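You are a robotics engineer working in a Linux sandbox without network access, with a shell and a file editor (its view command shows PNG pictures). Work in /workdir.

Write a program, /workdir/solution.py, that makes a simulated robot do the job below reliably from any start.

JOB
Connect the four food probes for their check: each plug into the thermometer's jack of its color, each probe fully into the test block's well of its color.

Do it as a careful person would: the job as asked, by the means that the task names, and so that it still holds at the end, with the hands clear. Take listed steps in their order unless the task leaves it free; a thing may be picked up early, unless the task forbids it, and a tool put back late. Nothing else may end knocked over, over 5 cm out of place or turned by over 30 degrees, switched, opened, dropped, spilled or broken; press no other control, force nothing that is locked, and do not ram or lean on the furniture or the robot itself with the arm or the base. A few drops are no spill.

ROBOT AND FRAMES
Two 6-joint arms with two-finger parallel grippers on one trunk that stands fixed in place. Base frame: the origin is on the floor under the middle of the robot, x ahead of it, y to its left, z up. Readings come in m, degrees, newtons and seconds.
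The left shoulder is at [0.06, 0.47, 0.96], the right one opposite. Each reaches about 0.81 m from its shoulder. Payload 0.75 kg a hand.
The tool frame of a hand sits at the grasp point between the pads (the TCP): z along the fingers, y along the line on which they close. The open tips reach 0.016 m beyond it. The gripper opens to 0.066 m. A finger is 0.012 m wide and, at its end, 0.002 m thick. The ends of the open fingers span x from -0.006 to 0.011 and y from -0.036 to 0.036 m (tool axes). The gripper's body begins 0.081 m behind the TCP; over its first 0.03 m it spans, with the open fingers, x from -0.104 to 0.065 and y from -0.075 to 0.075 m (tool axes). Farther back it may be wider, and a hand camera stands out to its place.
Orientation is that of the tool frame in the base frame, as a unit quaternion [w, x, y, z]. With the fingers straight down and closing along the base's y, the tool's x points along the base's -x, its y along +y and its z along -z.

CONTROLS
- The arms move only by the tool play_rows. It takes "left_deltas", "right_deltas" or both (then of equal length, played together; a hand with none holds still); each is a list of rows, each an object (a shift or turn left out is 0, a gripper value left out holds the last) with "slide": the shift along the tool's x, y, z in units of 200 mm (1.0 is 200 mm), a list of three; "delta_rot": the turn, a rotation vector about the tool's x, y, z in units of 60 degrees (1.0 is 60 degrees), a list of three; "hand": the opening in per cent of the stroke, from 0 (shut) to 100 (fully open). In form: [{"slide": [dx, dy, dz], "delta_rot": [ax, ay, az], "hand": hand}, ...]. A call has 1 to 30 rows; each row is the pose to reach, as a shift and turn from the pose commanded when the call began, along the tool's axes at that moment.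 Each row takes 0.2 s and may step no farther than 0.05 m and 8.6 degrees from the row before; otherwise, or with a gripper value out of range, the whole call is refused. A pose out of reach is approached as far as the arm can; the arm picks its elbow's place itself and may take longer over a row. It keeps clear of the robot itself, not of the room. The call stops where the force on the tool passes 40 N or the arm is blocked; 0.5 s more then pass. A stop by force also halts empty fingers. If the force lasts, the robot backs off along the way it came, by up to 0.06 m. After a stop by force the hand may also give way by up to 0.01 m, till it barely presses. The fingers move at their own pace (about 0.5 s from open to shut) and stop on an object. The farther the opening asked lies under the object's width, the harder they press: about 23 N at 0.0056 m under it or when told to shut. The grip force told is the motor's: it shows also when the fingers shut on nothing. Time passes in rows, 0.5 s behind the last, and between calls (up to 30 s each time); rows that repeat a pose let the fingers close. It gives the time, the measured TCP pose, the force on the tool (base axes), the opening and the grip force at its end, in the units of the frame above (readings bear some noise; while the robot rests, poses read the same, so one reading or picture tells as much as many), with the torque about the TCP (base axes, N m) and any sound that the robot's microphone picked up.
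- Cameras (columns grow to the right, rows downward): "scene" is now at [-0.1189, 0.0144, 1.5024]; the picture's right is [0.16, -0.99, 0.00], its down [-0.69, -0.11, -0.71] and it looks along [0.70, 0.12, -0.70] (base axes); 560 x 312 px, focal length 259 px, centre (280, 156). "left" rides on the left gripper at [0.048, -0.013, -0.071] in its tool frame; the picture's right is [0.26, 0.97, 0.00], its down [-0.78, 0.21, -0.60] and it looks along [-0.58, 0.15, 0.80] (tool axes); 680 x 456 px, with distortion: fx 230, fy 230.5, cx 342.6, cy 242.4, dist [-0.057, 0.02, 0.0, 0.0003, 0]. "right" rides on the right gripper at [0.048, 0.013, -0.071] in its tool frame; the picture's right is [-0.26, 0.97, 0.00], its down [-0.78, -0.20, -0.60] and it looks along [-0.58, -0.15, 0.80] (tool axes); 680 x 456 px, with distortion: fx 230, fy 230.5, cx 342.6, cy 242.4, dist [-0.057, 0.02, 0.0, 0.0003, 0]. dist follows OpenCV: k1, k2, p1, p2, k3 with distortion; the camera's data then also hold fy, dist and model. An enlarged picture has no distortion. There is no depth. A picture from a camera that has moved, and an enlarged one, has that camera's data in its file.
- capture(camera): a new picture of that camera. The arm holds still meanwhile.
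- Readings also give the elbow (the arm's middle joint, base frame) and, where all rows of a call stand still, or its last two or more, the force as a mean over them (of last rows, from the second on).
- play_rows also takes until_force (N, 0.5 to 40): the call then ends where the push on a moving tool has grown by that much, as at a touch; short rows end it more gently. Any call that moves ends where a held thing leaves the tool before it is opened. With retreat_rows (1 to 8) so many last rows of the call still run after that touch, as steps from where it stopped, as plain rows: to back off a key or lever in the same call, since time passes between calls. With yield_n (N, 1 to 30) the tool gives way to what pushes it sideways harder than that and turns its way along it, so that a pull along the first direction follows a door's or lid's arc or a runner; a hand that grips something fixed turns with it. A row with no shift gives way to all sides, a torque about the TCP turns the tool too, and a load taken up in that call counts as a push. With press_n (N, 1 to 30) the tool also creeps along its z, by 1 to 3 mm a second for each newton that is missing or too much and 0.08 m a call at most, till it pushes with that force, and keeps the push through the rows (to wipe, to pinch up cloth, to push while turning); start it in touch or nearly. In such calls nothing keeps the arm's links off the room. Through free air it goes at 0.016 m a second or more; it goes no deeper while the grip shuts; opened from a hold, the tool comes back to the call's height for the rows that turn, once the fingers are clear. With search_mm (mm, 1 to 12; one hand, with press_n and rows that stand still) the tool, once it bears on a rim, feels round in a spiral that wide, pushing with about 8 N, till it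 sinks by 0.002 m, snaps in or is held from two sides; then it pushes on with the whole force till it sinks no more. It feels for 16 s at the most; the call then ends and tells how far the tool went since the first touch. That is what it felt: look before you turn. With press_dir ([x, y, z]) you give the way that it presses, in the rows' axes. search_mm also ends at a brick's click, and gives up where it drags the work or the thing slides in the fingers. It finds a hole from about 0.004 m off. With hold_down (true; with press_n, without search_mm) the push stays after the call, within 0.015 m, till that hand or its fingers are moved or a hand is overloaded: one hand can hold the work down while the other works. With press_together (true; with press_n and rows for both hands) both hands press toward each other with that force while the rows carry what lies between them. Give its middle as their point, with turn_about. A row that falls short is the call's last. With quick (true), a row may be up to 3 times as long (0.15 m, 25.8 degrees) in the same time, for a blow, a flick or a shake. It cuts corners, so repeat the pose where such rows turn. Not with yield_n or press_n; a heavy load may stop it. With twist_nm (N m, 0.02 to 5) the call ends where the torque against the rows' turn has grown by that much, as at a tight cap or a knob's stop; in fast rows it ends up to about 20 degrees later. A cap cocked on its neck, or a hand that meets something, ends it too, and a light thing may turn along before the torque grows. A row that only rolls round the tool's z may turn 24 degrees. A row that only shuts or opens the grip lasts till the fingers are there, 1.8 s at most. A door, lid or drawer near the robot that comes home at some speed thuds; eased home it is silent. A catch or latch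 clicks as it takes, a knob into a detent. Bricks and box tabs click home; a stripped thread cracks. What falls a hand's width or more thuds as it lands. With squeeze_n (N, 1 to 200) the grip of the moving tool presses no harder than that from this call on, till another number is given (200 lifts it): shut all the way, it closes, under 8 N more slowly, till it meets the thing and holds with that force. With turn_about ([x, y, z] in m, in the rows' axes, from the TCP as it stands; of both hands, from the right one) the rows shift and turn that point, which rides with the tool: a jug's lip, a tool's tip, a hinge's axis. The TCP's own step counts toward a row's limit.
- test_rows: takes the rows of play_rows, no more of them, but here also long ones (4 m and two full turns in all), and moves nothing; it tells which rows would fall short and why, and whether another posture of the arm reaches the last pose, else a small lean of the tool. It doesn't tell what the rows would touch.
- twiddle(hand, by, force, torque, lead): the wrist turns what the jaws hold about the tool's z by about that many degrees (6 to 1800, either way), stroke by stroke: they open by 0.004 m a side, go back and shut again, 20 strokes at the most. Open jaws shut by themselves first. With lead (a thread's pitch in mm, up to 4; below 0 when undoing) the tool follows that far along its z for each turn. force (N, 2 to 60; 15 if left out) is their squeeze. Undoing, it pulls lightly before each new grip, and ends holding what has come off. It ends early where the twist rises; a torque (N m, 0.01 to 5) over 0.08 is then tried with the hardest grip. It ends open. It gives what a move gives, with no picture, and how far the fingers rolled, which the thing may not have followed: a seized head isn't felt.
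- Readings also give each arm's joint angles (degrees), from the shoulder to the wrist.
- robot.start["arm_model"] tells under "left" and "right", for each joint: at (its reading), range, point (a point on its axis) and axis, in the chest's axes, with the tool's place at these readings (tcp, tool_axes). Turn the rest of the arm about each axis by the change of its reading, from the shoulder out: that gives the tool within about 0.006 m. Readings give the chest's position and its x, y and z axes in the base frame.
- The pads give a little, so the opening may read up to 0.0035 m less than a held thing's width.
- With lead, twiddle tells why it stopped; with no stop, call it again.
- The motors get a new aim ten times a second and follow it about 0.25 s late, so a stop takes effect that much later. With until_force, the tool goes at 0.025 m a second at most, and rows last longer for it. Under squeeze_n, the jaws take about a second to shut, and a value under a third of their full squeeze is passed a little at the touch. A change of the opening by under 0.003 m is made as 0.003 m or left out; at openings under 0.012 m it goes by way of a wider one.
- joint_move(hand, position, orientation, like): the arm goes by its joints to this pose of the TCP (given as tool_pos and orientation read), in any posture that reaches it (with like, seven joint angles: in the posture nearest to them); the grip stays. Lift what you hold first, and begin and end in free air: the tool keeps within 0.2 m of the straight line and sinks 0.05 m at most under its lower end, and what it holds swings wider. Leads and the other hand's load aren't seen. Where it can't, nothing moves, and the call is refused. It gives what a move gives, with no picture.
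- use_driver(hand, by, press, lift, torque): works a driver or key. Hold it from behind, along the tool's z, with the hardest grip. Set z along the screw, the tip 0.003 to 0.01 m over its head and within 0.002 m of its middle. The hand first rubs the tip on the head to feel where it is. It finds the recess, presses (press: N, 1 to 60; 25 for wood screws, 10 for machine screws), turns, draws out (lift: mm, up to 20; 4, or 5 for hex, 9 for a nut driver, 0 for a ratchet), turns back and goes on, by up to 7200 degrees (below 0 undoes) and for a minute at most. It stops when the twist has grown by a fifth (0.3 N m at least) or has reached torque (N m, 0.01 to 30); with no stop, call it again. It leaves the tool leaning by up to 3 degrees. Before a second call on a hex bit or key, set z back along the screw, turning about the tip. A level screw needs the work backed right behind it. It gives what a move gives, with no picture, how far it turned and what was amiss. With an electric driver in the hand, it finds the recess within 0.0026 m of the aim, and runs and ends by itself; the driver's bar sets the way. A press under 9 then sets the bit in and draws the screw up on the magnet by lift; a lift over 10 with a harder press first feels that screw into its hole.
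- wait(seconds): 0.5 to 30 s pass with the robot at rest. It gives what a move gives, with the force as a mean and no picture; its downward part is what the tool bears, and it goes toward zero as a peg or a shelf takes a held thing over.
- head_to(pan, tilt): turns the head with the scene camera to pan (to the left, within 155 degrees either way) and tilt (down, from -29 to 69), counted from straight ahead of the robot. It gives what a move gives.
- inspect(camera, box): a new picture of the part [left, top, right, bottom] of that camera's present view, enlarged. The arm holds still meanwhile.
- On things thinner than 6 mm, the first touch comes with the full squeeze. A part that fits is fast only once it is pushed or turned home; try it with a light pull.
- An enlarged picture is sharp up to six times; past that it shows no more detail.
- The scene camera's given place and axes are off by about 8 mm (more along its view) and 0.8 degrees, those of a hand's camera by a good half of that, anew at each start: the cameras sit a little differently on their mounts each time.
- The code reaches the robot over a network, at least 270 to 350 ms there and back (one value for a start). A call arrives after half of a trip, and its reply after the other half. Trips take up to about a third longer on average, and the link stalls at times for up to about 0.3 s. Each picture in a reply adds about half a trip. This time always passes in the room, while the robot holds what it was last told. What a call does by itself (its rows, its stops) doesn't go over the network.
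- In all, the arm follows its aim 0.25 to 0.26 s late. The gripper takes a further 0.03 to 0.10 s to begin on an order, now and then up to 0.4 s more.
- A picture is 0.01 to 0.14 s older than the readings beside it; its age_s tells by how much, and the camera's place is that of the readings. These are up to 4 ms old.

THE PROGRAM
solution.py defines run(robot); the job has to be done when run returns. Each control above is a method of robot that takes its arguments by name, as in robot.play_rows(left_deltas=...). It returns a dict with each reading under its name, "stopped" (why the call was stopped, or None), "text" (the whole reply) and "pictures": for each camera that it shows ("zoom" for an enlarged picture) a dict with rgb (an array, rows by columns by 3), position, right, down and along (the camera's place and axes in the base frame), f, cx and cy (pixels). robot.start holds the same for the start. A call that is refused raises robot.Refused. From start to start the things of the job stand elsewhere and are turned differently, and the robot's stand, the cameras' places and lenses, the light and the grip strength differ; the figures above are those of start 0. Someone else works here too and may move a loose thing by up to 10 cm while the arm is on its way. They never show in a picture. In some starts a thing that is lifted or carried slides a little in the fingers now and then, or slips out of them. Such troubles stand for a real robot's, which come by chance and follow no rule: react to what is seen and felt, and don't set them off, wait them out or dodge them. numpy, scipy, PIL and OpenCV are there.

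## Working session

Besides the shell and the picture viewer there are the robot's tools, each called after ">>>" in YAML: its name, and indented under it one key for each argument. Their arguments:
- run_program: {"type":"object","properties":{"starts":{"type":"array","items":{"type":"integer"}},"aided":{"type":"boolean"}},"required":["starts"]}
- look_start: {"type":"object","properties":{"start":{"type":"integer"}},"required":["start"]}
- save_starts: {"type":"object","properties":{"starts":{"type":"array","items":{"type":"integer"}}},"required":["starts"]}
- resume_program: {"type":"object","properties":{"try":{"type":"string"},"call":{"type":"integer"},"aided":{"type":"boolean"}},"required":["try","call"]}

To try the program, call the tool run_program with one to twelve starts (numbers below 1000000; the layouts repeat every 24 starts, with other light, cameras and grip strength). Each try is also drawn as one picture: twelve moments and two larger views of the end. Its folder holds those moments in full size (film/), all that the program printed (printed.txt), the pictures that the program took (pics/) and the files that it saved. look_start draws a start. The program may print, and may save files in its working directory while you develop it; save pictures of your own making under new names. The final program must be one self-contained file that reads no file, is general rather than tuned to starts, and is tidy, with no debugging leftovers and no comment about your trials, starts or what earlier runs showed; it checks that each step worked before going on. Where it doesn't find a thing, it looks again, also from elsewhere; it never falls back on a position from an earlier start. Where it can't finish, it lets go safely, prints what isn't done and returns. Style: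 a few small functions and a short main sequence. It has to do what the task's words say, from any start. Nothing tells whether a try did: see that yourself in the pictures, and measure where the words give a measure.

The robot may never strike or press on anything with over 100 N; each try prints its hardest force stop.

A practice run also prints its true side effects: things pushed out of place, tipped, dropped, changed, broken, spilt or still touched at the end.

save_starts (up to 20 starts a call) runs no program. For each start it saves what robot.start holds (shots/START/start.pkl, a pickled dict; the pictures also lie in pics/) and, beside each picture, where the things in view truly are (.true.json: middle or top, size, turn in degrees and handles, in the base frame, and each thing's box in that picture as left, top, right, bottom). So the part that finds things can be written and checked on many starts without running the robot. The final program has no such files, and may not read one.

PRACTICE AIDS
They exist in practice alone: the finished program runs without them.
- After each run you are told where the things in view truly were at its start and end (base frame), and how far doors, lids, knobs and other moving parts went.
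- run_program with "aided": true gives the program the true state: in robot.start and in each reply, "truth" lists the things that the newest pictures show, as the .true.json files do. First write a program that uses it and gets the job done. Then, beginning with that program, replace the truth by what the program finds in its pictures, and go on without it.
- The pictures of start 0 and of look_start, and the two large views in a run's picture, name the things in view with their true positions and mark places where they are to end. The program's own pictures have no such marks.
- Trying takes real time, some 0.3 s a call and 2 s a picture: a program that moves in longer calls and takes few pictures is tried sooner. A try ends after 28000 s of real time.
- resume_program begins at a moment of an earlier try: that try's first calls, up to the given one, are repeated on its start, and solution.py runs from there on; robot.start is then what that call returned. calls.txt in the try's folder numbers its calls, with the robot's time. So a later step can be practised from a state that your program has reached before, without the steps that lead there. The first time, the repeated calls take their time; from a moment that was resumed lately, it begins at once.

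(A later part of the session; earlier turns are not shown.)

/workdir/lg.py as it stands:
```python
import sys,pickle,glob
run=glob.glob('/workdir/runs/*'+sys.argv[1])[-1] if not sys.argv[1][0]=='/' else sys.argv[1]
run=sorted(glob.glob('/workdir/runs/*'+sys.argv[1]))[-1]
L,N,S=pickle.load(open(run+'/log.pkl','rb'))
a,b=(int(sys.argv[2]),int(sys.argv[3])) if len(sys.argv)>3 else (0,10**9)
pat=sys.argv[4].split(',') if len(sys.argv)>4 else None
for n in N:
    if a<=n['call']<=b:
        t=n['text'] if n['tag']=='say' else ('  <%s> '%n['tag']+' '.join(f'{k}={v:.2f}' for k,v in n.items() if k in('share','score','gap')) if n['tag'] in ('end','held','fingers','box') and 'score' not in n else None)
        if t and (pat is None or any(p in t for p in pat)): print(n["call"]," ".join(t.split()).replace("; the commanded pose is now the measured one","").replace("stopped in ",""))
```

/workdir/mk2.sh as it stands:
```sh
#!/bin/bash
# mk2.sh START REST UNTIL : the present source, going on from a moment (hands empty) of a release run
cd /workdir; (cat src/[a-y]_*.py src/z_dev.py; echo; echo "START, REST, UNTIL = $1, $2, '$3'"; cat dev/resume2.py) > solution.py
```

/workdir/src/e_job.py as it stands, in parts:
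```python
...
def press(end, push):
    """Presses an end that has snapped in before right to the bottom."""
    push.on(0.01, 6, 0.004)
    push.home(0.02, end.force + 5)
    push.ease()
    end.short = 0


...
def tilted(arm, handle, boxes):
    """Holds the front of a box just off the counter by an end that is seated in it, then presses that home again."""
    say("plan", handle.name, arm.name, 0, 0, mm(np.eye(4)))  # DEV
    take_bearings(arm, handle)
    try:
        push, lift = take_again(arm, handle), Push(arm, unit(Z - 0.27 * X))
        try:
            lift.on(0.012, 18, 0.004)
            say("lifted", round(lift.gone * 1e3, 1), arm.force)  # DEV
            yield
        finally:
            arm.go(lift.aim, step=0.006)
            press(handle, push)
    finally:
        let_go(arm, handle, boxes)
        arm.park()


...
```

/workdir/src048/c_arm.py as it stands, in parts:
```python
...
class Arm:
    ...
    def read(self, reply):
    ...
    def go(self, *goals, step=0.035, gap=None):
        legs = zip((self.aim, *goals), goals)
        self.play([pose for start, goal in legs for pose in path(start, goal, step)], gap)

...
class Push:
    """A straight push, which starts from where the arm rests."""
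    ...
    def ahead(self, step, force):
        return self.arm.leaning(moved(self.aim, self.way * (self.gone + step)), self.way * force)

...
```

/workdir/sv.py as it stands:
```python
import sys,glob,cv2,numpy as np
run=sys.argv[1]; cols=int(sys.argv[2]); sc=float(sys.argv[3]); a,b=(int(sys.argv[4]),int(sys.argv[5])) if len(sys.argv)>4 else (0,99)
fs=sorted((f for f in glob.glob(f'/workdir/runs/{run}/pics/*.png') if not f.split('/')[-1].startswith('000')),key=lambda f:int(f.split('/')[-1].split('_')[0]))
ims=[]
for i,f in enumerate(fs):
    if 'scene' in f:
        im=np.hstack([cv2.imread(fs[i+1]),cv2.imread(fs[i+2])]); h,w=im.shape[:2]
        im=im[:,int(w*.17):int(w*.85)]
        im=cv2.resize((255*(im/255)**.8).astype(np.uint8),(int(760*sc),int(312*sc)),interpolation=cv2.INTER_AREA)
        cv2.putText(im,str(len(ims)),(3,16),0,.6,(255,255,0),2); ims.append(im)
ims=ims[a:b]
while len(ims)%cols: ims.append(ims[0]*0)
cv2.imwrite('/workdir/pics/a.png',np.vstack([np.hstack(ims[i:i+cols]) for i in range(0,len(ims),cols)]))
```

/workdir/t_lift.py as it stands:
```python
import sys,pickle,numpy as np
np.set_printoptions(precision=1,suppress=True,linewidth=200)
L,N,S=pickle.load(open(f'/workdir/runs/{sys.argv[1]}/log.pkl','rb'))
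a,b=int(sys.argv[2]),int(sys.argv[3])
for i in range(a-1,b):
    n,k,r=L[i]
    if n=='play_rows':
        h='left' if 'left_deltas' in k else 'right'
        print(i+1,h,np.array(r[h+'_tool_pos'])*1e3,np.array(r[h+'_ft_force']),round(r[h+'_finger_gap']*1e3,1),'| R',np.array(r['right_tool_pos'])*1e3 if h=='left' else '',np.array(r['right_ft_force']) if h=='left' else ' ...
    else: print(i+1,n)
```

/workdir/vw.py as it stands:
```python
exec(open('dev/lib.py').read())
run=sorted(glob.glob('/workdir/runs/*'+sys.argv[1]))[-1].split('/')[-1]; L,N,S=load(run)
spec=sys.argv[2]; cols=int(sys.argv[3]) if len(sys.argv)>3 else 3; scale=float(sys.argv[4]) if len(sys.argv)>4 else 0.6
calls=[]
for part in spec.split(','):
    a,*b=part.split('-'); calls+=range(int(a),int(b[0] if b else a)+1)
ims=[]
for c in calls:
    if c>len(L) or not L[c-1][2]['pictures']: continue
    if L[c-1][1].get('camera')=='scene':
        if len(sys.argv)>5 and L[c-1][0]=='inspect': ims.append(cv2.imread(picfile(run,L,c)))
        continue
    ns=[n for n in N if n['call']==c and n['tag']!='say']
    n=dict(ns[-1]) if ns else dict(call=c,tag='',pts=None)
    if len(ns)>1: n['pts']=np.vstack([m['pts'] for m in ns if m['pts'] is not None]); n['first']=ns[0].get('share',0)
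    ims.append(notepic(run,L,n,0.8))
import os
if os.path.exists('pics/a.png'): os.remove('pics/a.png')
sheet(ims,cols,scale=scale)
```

>>> run_program:
  starts: [488,487,104,152,176,175]

```text
start 488: the program ran to its end; ended at 262 s after 173 calls; force stops 0; side effects: none; picture: runs/051_start488/film.png
truly, at the start (base frame, m): yellow lead middle [0.271, 0.116, 0.913]; yellow plug middle [0.271, 0.366, 0.916], turned -71.0 degrees; yellow probe middle [0.272, -0.161, 0.917], turned -150.0 degrees; blue lead middle [0.314, 0.068, 0.913]; blue plug middle [0.317, 0.318, 0.916], turned -82.0 degrees; blue probe middle [0.31, -0.208, 0.917], turned -176.0 degrees; red lead middle [0.335, -0.06, 0.913]; red plug middle [0.354, 0.19, 0.916], turned 94.0 degrees; red probe middle [0.311, -0.335, 0.917], turned 38.0 degrees; green lead middle [0.412, 0.024, 0.913]; green plug middle [0.418, 0.272, 0.918], turned -92.0 degrees; green probe middle [0.403, -0.252, 0.917], turned -148.0 degrees; bench thermometer middle [0.448, 0.111, 0.939], turned -79.0 degrees; test block middle [0.467, -0.132, 0.938], turned -89.0 degrees; pomegranate middle [0.6, -0.145, 0.954], turned -90.0 degrees; measuring jug middle [0.625, -0.01, 0.982], turned 20.0 degrees
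truly, at the end (base frame, m): yellow lead middle [0.271, 0.116, 0.913]; yellow plug middle [0.271, 0.366, 0.916], turned -51.0 degrees; yellow probe middle [0.272, -0.161, 0.917], turned 144.0 degrees; blue lead middle [0.283, -0.001, 0.919]; blue plug middle [0.424, 0.071, 0.94], turned 88.0 degrees; blue probe middle [0.311, -0.228, 0.917], turned -167.0 degrees; red lead middle [0.335, -0.061, 0.913]; red plug middle [0.339, 0.188, 0.916], turned -86.0 degrees; red probe middle [0.311, -0.336, 0.917], turned -4.0 degrees; green lead middle [0.384, 0.014, 0.921]; green plug middle [0.424, 0.106, 0.94], turned 152.0 degrees; green probe middle [0.385, -0.222, 0.917], turned 167.0 degrees
Not connected: red plug, yellow plug, green probe, red probe, blue probe, yellow probe

start 487: the program ran to its end; ended at 260 s after 157 calls; force stops 0; side effects: none; picture: runs/051_start487/film.png
truly, at the start (base frame, m): yellow lead middle [0.299, -0.092, 0.913]; yellow plug middle [0.298, 0.158, 0.916], turned -70.0 degrees; yellow probe middle [0.301, -0.368, 0.917], turned -149.0 degrees; blue lead middle [0.323, 0.014, 0.913]; blue plug middle [0.302, 0.264, 0.916], turned -77.0 degrees; blue probe middle [0.347, -0.261, 0.917], turned -149.0 degrees; red lead middle [0.392, -0.039, 0.913]; red plug middle [0.392, 0.211, 0.916], turned -115.0 degrees; red probe middle [0.39, -0.315, 0.917], turned -41.0 degrees; green lead middle [0.46, 0.041, 0.913]; green plug middle [0.482, 0.29, 0.916], turned -110.0 degrees; green probe middle [0.439, -0.234, 0.917], turned 34.0 degrees; bench thermometer middle [0.513, 0.083, 0.939], turned -91.0 degrees; test block middle [0.514, -0.225, 0.938], turned -92.0 degrees; measuring jug middle [0.675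, -0.06, 0.982], turned 20.0 degrees; pomegranate middle [0.65, -0.195, 0.954], turned -90.0 degrees
truly, at the end (base frame, m): yellow lead middle [0.298, -0.092, 0.913]; yellow plug middle [0.298, 0.158, 0.916], turned -65.0 degrees; yellow probe middle [0.301, -0.368, 0.917], turned -120.0 degrees; blue lead middle [0.319, -0.056, 0.919]; blue plug middle [0.474, 0.037, 0.94], turned 87.0 degrees; blue probe middle [0.354, -0.288, 0.917], turned -138.0 degrees; red lead middle [0.392, -0.039, 0.913]; red plug middle [0.392, 0.211, 0.916], turned -116.0 degrees; red probe middle [0.39, -0.315, 0.917], turned -45.0 degrees; green lead middle [0.402, -0.024, 0.919]; green plug middle [0.474, 0.073, 0.94], turned -43.0 degrees; green probe middle [0.44, -0.244, 0.917], turned 161.0 degrees
Not connected: red plug, yellow plug, green probe, red probe, blue probe, yellow probe

start 104: the program ran to its end; ended at 278 s after 183 calls; force stops 0; side effects: none; picture: runs/051_start104/film.png
truly, at the start (base frame, m): yellow lead middle [0.271, 0.116, 0.913]; yellow plug middle [0.271, 0.366, 0.916], turned -71.0 degrees; yellow probe middle [0.272, -0.161, 0.917], turned -150.0 degrees; blue lead middle [0.314, 0.068, 0.913]; blue plug middle [0.317, 0.318, 0.916], turned -82.0 degrees; blue probe middle [0.31, -0.208, 0.917], turned -176.0 degrees; red lead middle [0.335, -0.06, 0.913]; red plug middle [0.354, 0.19, 0.916], turned 94.0 degrees; red probe middle [0.312, -0.335, 0.917], turned 38.0 degrees; green lead middle [0.412, 0.024, 0.913]; green plug middle [0.418, 0.272, 0.918], turned -92.0 degrees; green probe middle [0.403, -0.252, 0.917], turned -148.0 degrees; bench thermometer middle [0.448, 0.111, 0.939], turned -79.0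 degrees; test block middle [0.467, -0.132, 0.938], turned -89.0 degrees; pomegranate middle [0.6, -0.145, 0.954], turned -90.0 degrees; measuring jug middle [0.625, -0.01, 0.982], turned 20.0 degrees
truly, at the end (base frame, m): yellow lead middle [0.271, 0.116, 0.913]; yellow plug middle [0.271, 0.366, 0.916], turned -48.0 degrees; yellow probe middle [0.272, -0.161, 0.917], turned 146.0 degrees; blue lead middle [0.284, 0.001, 0.919]; blue plug middle [0.424, 0.078, 0.94], turned 88.0 degrees; blue probe middle [0.311, -0.229, 0.917], turned -169.0 degrees; red lead middle [0.335, -0.061, 0.913]; red plug middle [0.343, 0.189, 0.916], turned -109.0 degrees; red probe middle [0.311, -0.336, 0.917], turned -2.0 degrees; green lead middle [0.381, 0.014, 0.92]; green plug middle [0.424, 0.114, 0.94], turned -128.0 degrees; green probe middle [0.387, -0.225, 0.917], turned 166.0 degrees
truly, parts that move: steel roll-top box lid turns from 0 (shut) to 78 (open) degrees: -0 at the start, -0 to -0 on the way, -0 at the end
Not connected: red plug, yellow plug, green probe, red probe, blue probe, yellow probe

start 152: the program ran to its end; ended at 259 s after 160 calls; force stops 0; side effects: none; picture: runs/051_start152/film.png
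truly, at the start (base frame, m): yellow lead middle [0.271, 0.116, 0.913]; yellow plug middle [0.271, 0.366, 0.916], turned -71.0 degrees; yellow probe middle [0.272, -0.161, 0.917], turned -150.0 degrees; blue lead middle [0.314, 0.068, 0.913]; blue plug middle [0.317, 0.318, 0.916], turned -82.0 degrees; blue probe middle [0.31, -0.208, 0.917], turned -176.0 degrees; red lead middle [0.335, -0.06, 0.913]; red plug middle [0.354, 0.19, 0.916], turned 94.0 degrees; red probe middle [0.311, -0.335, 0.917], turned 38.0 degrees; green lead middle [0.412, 0.024, 0.913]; green plug middle [0.418, 0.272, 0.918], turned -92.0 degrees; green probe middle [0.403, -0.252, 0.917], turned -148.0 degrees; bench thermometer middle [0.448, 0.111, 0.939], turned -79.0 degrees; test block middle [0.467, -0.132, 0.938], turned -89.0 degrees; pomegranate middle [0.6, -0.145, 0.954], turned -90.0 degrees; measuring jug middle [0.625, -0.01, 0.982], turned 20.0 degrees
truly, at the end (base frame, m): yellow lead middle [0.271, 0.116, 0.913]; yellow plug middle [0.271, 0.366, 0.916], turned -52.0 degrees; yellow probe middle [0.272, -0.161, 0.917], turned 141.0 degrees; blue lead middle [0.283, 0.0, 0.919]; blue plug middle [0.424, 0.075, 0.94], turned 88.0 degrees; blue probe middle [0.31, -0.23, 0.917], turned -167.0 degrees; red lead middle [0.336, -0.061, 0.913]; red plug middle [0.346, 0.189, 0.916], turned -114.0 degrees; red probe middle [0.311, -0.336, 0.917], turned 0.0 degrees; green lead middle [0.382, 0.01, 0.92]; green plug middle [0.424, 0.111, 0.94], turned 145.0 degrees; green probe middle [0.386, -0.229, 0.917], turned 166.0 degrees
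truly, parts that move: steel roll-top box lid turns from 0 (shut) to 78 (open) degrees: -0 at the start, -0 to -0 on the way, -0 at the end
Not connected: red plug, yellow plug, green probe, red probe, blue probe, yellow probe

start 176: the program ran to its end; ended at 263 s after 176 calls; force stops 0; side effects: none; picture: runs/051_start176/film.png
truly, at the start (base frame, m): yellow lead middle [0.271, 0.116, 0.913]; yellow plug middle [0.271, 0.366, 0.916], turned -71.0 degrees; yellow probe middle [0.272, -0.161, 0.917], turned -150.0 degrees; blue lead middle [0.314, 0.068, 0.913]; blue plug middle [0.317, 0.318, 0.916], turned -82.0 degrees; blue probe middle [0.31, -0.208, 0.917], turned -176.0 degrees; red lead middle [0.335, -0.06, 0.913]; red plug middle [0.354, 0.19, 0.916], turned 94.0 degrees; red probe middle [0.312, -0.335, 0.917], turned 38.0 degrees; green lead middle [0.412, 0.024, 0.913]; green plug middle [0.418, 0.272, 0.918], turned -92.0 degrees; green probe middle [0.403, -0.252, 0.917], turned -148.0 degrees; bench thermometer middle [0.448, 0.111, 0.939], turned -79.0 degrees; test block middle [0.467, -0.132, 0.938], turned -89.0 degrees; measuring jug middle [0.625, -0.01, 0.982], turned 20.0 degrees; pomegranate middle [0.6, -0.145, 0.954], turned -90.0 degrees
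truly, at the end (base frame, m): yellow lead middle [0.271, 0.116, 0.913]; yellow plug middle [0.271, 0.366, 0.916], turned -52.0 degrees; yellow probe middle [0.272, -0.161, 0.917], turned 142.0 degrees; blue lead middle [0.283, -0.001, 0.921]; blue plug middle [0.422, 0.072, 0.944], turned 104.0 degrees; blue probe middle [0.311, -0.23, 0.917], turned -169.0 degrees; red lead middle [0.336, -0.061, 0.913]; red plug middle [0.345, 0.188, 0.916], turned -107.0 degrees; red probe middle [0.311, -0.336, 0.917], turned -11.0 degrees; green lead middle [0.398, 0.024, 0.92]; green probe middle [0.406, -0.212, 0.917], turned 174.0 degrees
truly, parts that move: steel roll-top box lid turns from 0 (shut) to 78 (open) degrees: -0 at the start, -0 to -0 on the way, -0 at the end
Not connected: red plug, yellow plug, green probe, red probe, blue probe, yellow probe

start 175: the program ran to its end; ended at 247 s after 154 calls; force stops 0; side effects: none; picture: runs/051_start175/film.png
truly, at the start (base frame, m): yellow lead middle [0.299, -0.092, 0.913]; yellow plug middle [0.298, 0.158, 0.916], turned -70.0 degrees; yellow probe middle [0.301, -0.368, 0.917], turned -149.0 degrees; blue lead middle [0.323, 0.014, 0.913]; blue plug middle [0.302, 0.264, 0.916], turned -77.0 degrees; blue probe middle [0.347, -0.261, 0.917], turned -149.0 degrees; red lead middle [0.392, -0.039, 0.913]; red plug middle [0.392, 0.211, 0.916], turned -115.0 degrees; red probe middle [0.39, -0.315, 0.917], turned -41.0 degrees; green lead middle [0.46, 0.041, 0.913]; green plug middle [0.482, 0.29, 0.916], turned -110.0 degrees; green probe middle [0.439, -0.234, 0.917], turned 34.0 degrees; bench thermometer middle [0.513, 0.083, 0.939], turned -92.0 degrees; test block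 middle [0.514, -0.225, 0.938], turned -92.0 degrees; pomegranate middle [0.65, -0.195, 0.954], turned -90.0 degrees; measuring jug middle [0.675, -0.06, 0.982], turned 20.0 degrees
truly, at the end (base frame, m): yellow lead middle [0.299, -0.092, 0.913]; yellow plug middle [0.298, 0.158, 0.916], turned -80.0 degrees; yellow probe middle [0.301, -0.368, 0.917], turned -158.0 degrees; blue lead middle [0.318, -0.056, 0.919]; blue plug middle [0.474, 0.036, 0.94], turned 88.0 degrees; blue probe middle [0.353, -0.287, 0.917], turned -135.0 degrees; red lead middle [0.392, -0.039, 0.913]; red plug middle [0.392, 0.211, 0.916], turned -155.0 degrees; red probe middle [0.39, -0.315, 0.917], turned -49.0 degrees; green lead middle [0.416, -0.027, 0.92]; green plug middle [0.474, 0.072, 0.94], turned -79.0 degrees; green probe middle [0.429, -0.26, 0.917], turned 162.0 degrees; test block middle [0.514, -0.225, 0.938], turned -92.0 degrees
Not connected: red plug, yellow plug, green probe, red probe, blue probe, yellow probe
```

```bash
cd /workdir && for s in 488 487 104 152 176 175; do echo == $s; python3 lg.py 051_start$s 0 800 "pulled,TROUBLE,lifted"; python3 sv.py 051_start$s 2 1.0 2 4; cp pics/a.png pics/s$s.png; done; python3 -c "
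import cv2,numpy as np
cv2.imwrite('/workdir/pics/a.png',np.vstack([cv2.imread(f'/workdir/pics/s{s}.png')[:230] for s in (488,487,104,152,176,175)]))"
```

```text
== 488
121 lifted 14.3 [ 5.9 8.7 -7.9]
131 pulled [ 3.7 -2. -1.4]
== 487
101 lifted 14.1 [ 0.2 -2.4 -12. ]
112 pulled [ 3.9 -3.2 -1.1]
== 104
130 lifted 13.1 [ 1.2 -1.6 -11.9]
140 pulled [ 2.9 -2.8 -0.1]
== 152
101 lifted 13.3 [ -0.5 -3. -11. ]
113 pulled [ 3. -2.6 0.4]
== 176
128 lifted 12.5 [ 4.1 6.4 -7.6]
138 pulled [ 3.6 -3.6 0. ]
== 175
100 lifted 12.1 [ 3.6 4.5 -10.3]
110 pulled [ 4.8 -2.4 -0.2]
```

View /workdir/pics/a.png

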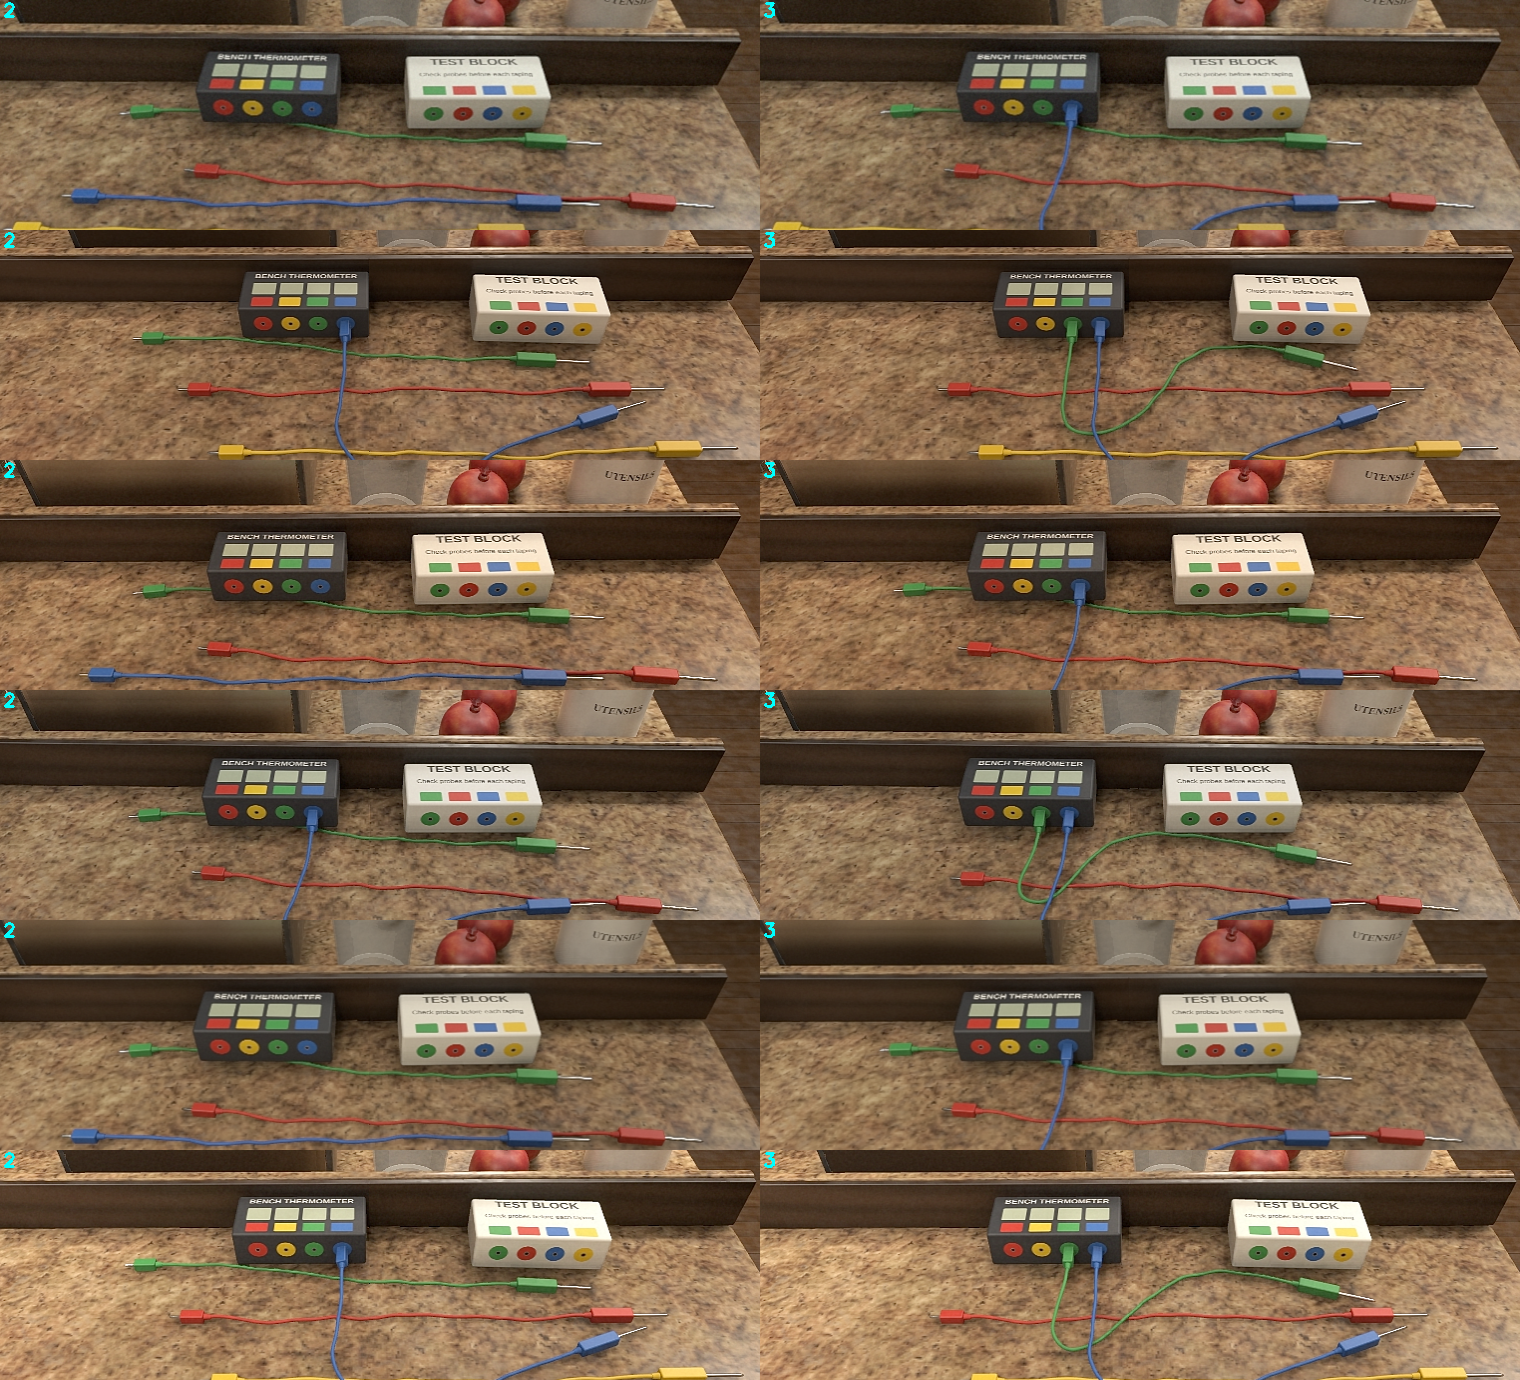

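```bash
cd /workdir && for s in 488 104 176; do echo == $s; python3 lg.py 051_start$s 0 800 "rest"; done; python3 vw.py 051_start176 139-176 4 0.5 s; python3 t_lift.py 051_start176 110 150
```

```text
== 488
6 rest plug -inf 10 False [-0.005, -0.001, -0.008]
33 rest plug 0.0146 12 False [-0.005, -0.001, -0.008]
58 rest plug 0.0161 -2 False [-0.005, -0.001, -0.008]
96 rest plug 0.0067 -1 True [-0.005, -0.001, -0.008]
== 104
6 rest plug -inf 11 False [-0.005, -0.001, -0.008]
37 rest plug 0.0135 7 False [-0.005, -0.001, -0.008]
64 rest plug 0.0153 0 False [-0.005, -0.001, -0.008]
108 rest plug 0.0053 0 True [-0.005, -0.001, -0.008]
== 176
6 rest plug -inf 11 False [-0.005, -0.001, -0.008]
32 rest plug 0.0147 12 False [-0.005, -0.001, -0.008]
61 rest plug 0.0154 -1 False [-0.005, -0.001, -0.008]
103 rest plug 0.006 0 True [-0.005, -0.001, -0.008]
110 inspect
111 right [393.8  65.2 988.6] [-3.  -7.1 -0.3] 24.2 | R    
112 right [406.3  71.5 957.7] [-3.  -7.6 -0.4] 24.2 | R    
113 right [406.6  71.6 957.6] [-1.9 -2.7  1.2] 11.8 | R    
114 right [406.6  71.4 957.8] [-4.  -8.1 -2.6] 11.8 | R    
115 right [406.7  72.  958.1] [-0.3 -0.4  0.1] 11.8 | R    
116 right [406.7  72.  958.2] [-1.2 -1.2 -3.6] 11.8 | R    
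117 right [406.2  71.7 958.4] [-1.7 -6.3 -7. ] 11.8 | R    
118 right [406.2  71.8 958.9] [-2.6 -7.9 -9.3] 11.8 | R    
119 right [401.6  75.  960.8] [ -1.4  -6.1 -11.1] 11.8 | R    
120 right [401.4  75.3 962. ] [ -0.6  -4.5 -10.5] 11.8 | R    
121 right [401.   75.7 963.4] [ -0.2  -3.1 -10.6] 11.8 | R    
122 right [400.6  76.1 962.2] [ 0.9  1.5 -9.8] 11.8 | R    
123 right [400.5  76.1 962.5] [ 3.2  3.7 -9.5] 11.8 | R    
124 right [400.2  76.6 963.4] [  1.1   1.6 -10.7] 11.8 | R    
125 right [400.3  76.9 965. ] [ 3.6  5.2 -9.1] 11.8 | R    
126 right [400.2  77.  965.2] [  3.7   3.7 -10. ] 11.8 | R    
127 right [399.2  76.6 964.6] [ 4.4  7.1 -8.3] 11.8 | R    
128 right [399.5  77.3 968.6] [ 4.1  6.4 -7.6] 11.8 | R    
129 left [ 457.6  285.3 1028.1] [-4.5  1.9 -1.6] 23.9 | R [399.2  77.9 970.2] [  1.8  -0.5 -12.2]  
130 left [ 459.2  284.5 1003.4] [0.  0.2 1.4] 23.9 | R [399.2  77.9 970.6] [  2.2   3.5 -10.9]  
131 inspect
132 left [457.  288.1 948. ] [0.5 0.4 1.3] 23.9 | R [399.   78.2 970.9] [ 4.2  4.4 -9.3]  
133 inspect
134 left [455.9 289.1 930. ] [ 0.2 -0.8  2.7] 23.9 | R [398.9  78.2 971.4] [ 3.7  5.3 -9.8]  
135 left [456.  289.2 929.5] [-1.5 -0.9  4.5] 11.8 | R [399.   78.1 971.6] [  3.7   4.8 -10. ]  
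136 left [455.6 273.3 964.8] [-4.   2.8 -1.9] 11.8 | R [399.   78.1 971.9] [ 4.1  4.2 -8.8]  
137 inspect
138 left [328.2 272.7 952.4] [ 3.6 -3.6  0. ] 11.8 | R [398.8  77.9 972.8] [  3.5   4.6 -10.1]  
139 right [399.9  76.1 961. ] [-5.4 -6.1  3.2] 11.8 | R    
140 right [401.1  76.7 960.9] [ -8.7 -11.9   2. ] 11.8 | R    
141 right [401.1  77.1 961.1] [-4.6 -8.2  0. ] 11.8 | R    
142 right [401.6  76.9 961.3] [-2.7 -4.3  0.4] 23.9 | R    
143 right [380.6  72.5 976.3] [ 3.   8.3 -0.5] 23.9 | R    
144 right [ 351.1   71.8 1056.3] [-1.9 -4.2 -1.6] 65.7 | R    
145 right [ 252.6 -526.8 1151.1] [-1.8  0.3 -3.4] 65.7 | R    
146 left [327.4 273.3 992. ] [ 1.1 -2.4 -3.1] 11.8 | R [ 253.1 -527.3 1151.2] [-1.8  1.5 -2.8]  
147 left [ 374.8  114.9 1020.1] [-3.4  3.5 -1.7] 11.8 | R [ 253.2 -527.4 1151.6] [-1.2  0.4 -2.2]  
148 inspect
149 left [387.2  96.3 967.1] [-3.   3.5 -0.6] 11.8 | R [ 253.1 -527.5 1152.1] [-1.3  1.  -1.4]  
150 inspect
```

View /workdir/pics/a.png

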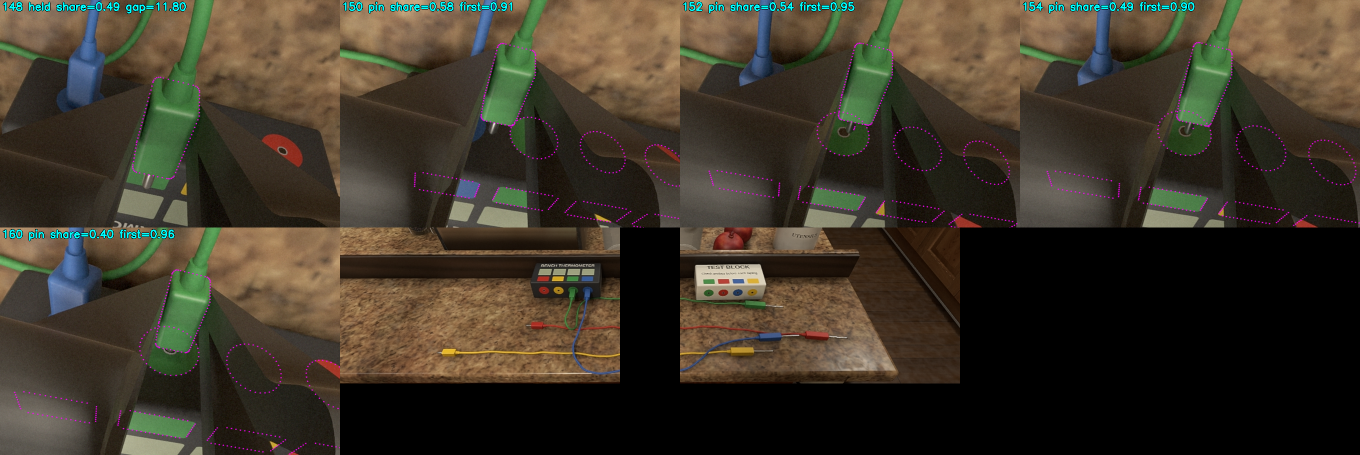

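```bash
cd /workdir && python3 - <<'EOF'
def sub(f,a,b):
    s=open(f).read(); assert s.count(a)==1,(f,a,s.count(a)); open(f,'w').write(s.replace(a,b))
B,E,F='src/b_things.py','src/e_job.py','src/f_main.py'
sub(E,'''            arm.go(lift.aim, step=0.006)
            press(handle, push)''','''            arm.go(push.ahead(0.002, 8), lift.aim, step=0.006)
            press(handle, Push(arm, push.way))''')
EOF
./mk2.sh 483 0.42 ""
```

```text
(no output)
```

>>> resume_program:
  try: "048_start483"
  call: 304

```text
start 483: the program ran to its end; ended at 732 s after 171 calls; force stops 0; side effects: none; picture: runs/052_start483/film.png
truly, at the start (base frame, m): yellow lead middle [0.264, 0.003, 0.913]; yellow plug middle [0.262, 0.253, 0.916], turned -70.0 degrees; yellow probe middle [0.266, -0.274, 0.917], turned -149.0 degrees; blue lead middle [0.334, 0.099, 0.913]; blue plug middle [0.331, 0.342, 0.916], turned -100.0 degrees; blue probe middle [0.319, -0.171, 0.917], turned -147.0 degrees; red lead middle [0.348, -0.063, 0.914]; red plug middle [0.322, 0.183, 0.916], turned -116.0 degrees; red probe middle [0.335, -0.337, 0.917], turned -11.0 degrees; green lead middle [0.395, 0.028, 0.913]; green plug middle [0.413, 0.277, 0.916], turned -64.0 degrees; green probe middle [0.374, -0.248, 0.917], turned -107.0 degrees; bench thermometer middle [0.458, 0.117, 0.938], turned -92.0 degrees; test block middle [0.467, -0.2, 0.938], turned -93.0 degrees; pomegranate middle [0.6, -0.145, 0.954], turned -90.0 degrees; measuring jug middle [0.625, -0.01, 0.982], turned 20.0 degrees
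truly, at the end (base frame, m): yellow lead middle [0.319, -0.038, 0.926]; yellow plug middle [0.424, 0.132, 0.94], turned 33.0 degrees; yellow probe middle [0.428, -0.224, 0.94], turned -97.0 degrees; blue lead middle [0.336, -0.04, 0.923]; blue plug middle [0.423, 0.06, 0.94], turned -94.0 degrees; blue probe middle [0.428, -0.188, 0.94], turned 90.0 degrees; red lead middle [0.316, 0.013, 0.921]; red plug middle [0.424, 0.168, 0.94], turned -55.0 degrees; red probe middle [0.428, -0.152, 0.94], turned -157.0 degrees; green lead middle [0.353, -0.002, 0.922]; green plug middle [0.424, 0.096, 0.94], turned 110.0 degrees; green probe middle [0.428, -0.116, 0.94], turned -90.0 degrees
truly, parts that move: steel roll-top box lid turns from 0 (shut) to 78 (open) degrees: -0 at the start, -0 to -0 on the way, -0 at the end
All plugs and probes are seated.
```

```bash
cd /workdir && grep -n "push.ahead(0.002, 8)" src/e_job.py && rm -rf src052 && cp -r src src052 && ./build.sh && tail -3 solution.py | cut -c1-80
```

```text
375:            arm.go(push.ahead(0.002, 8), lift.aim, step=0.006)
        _run(Recorder(robot))
    finally:
        pickle.dump((LOG, NOTES, {**robot.start, 'pictures': {n: {a: b for a, b 
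```

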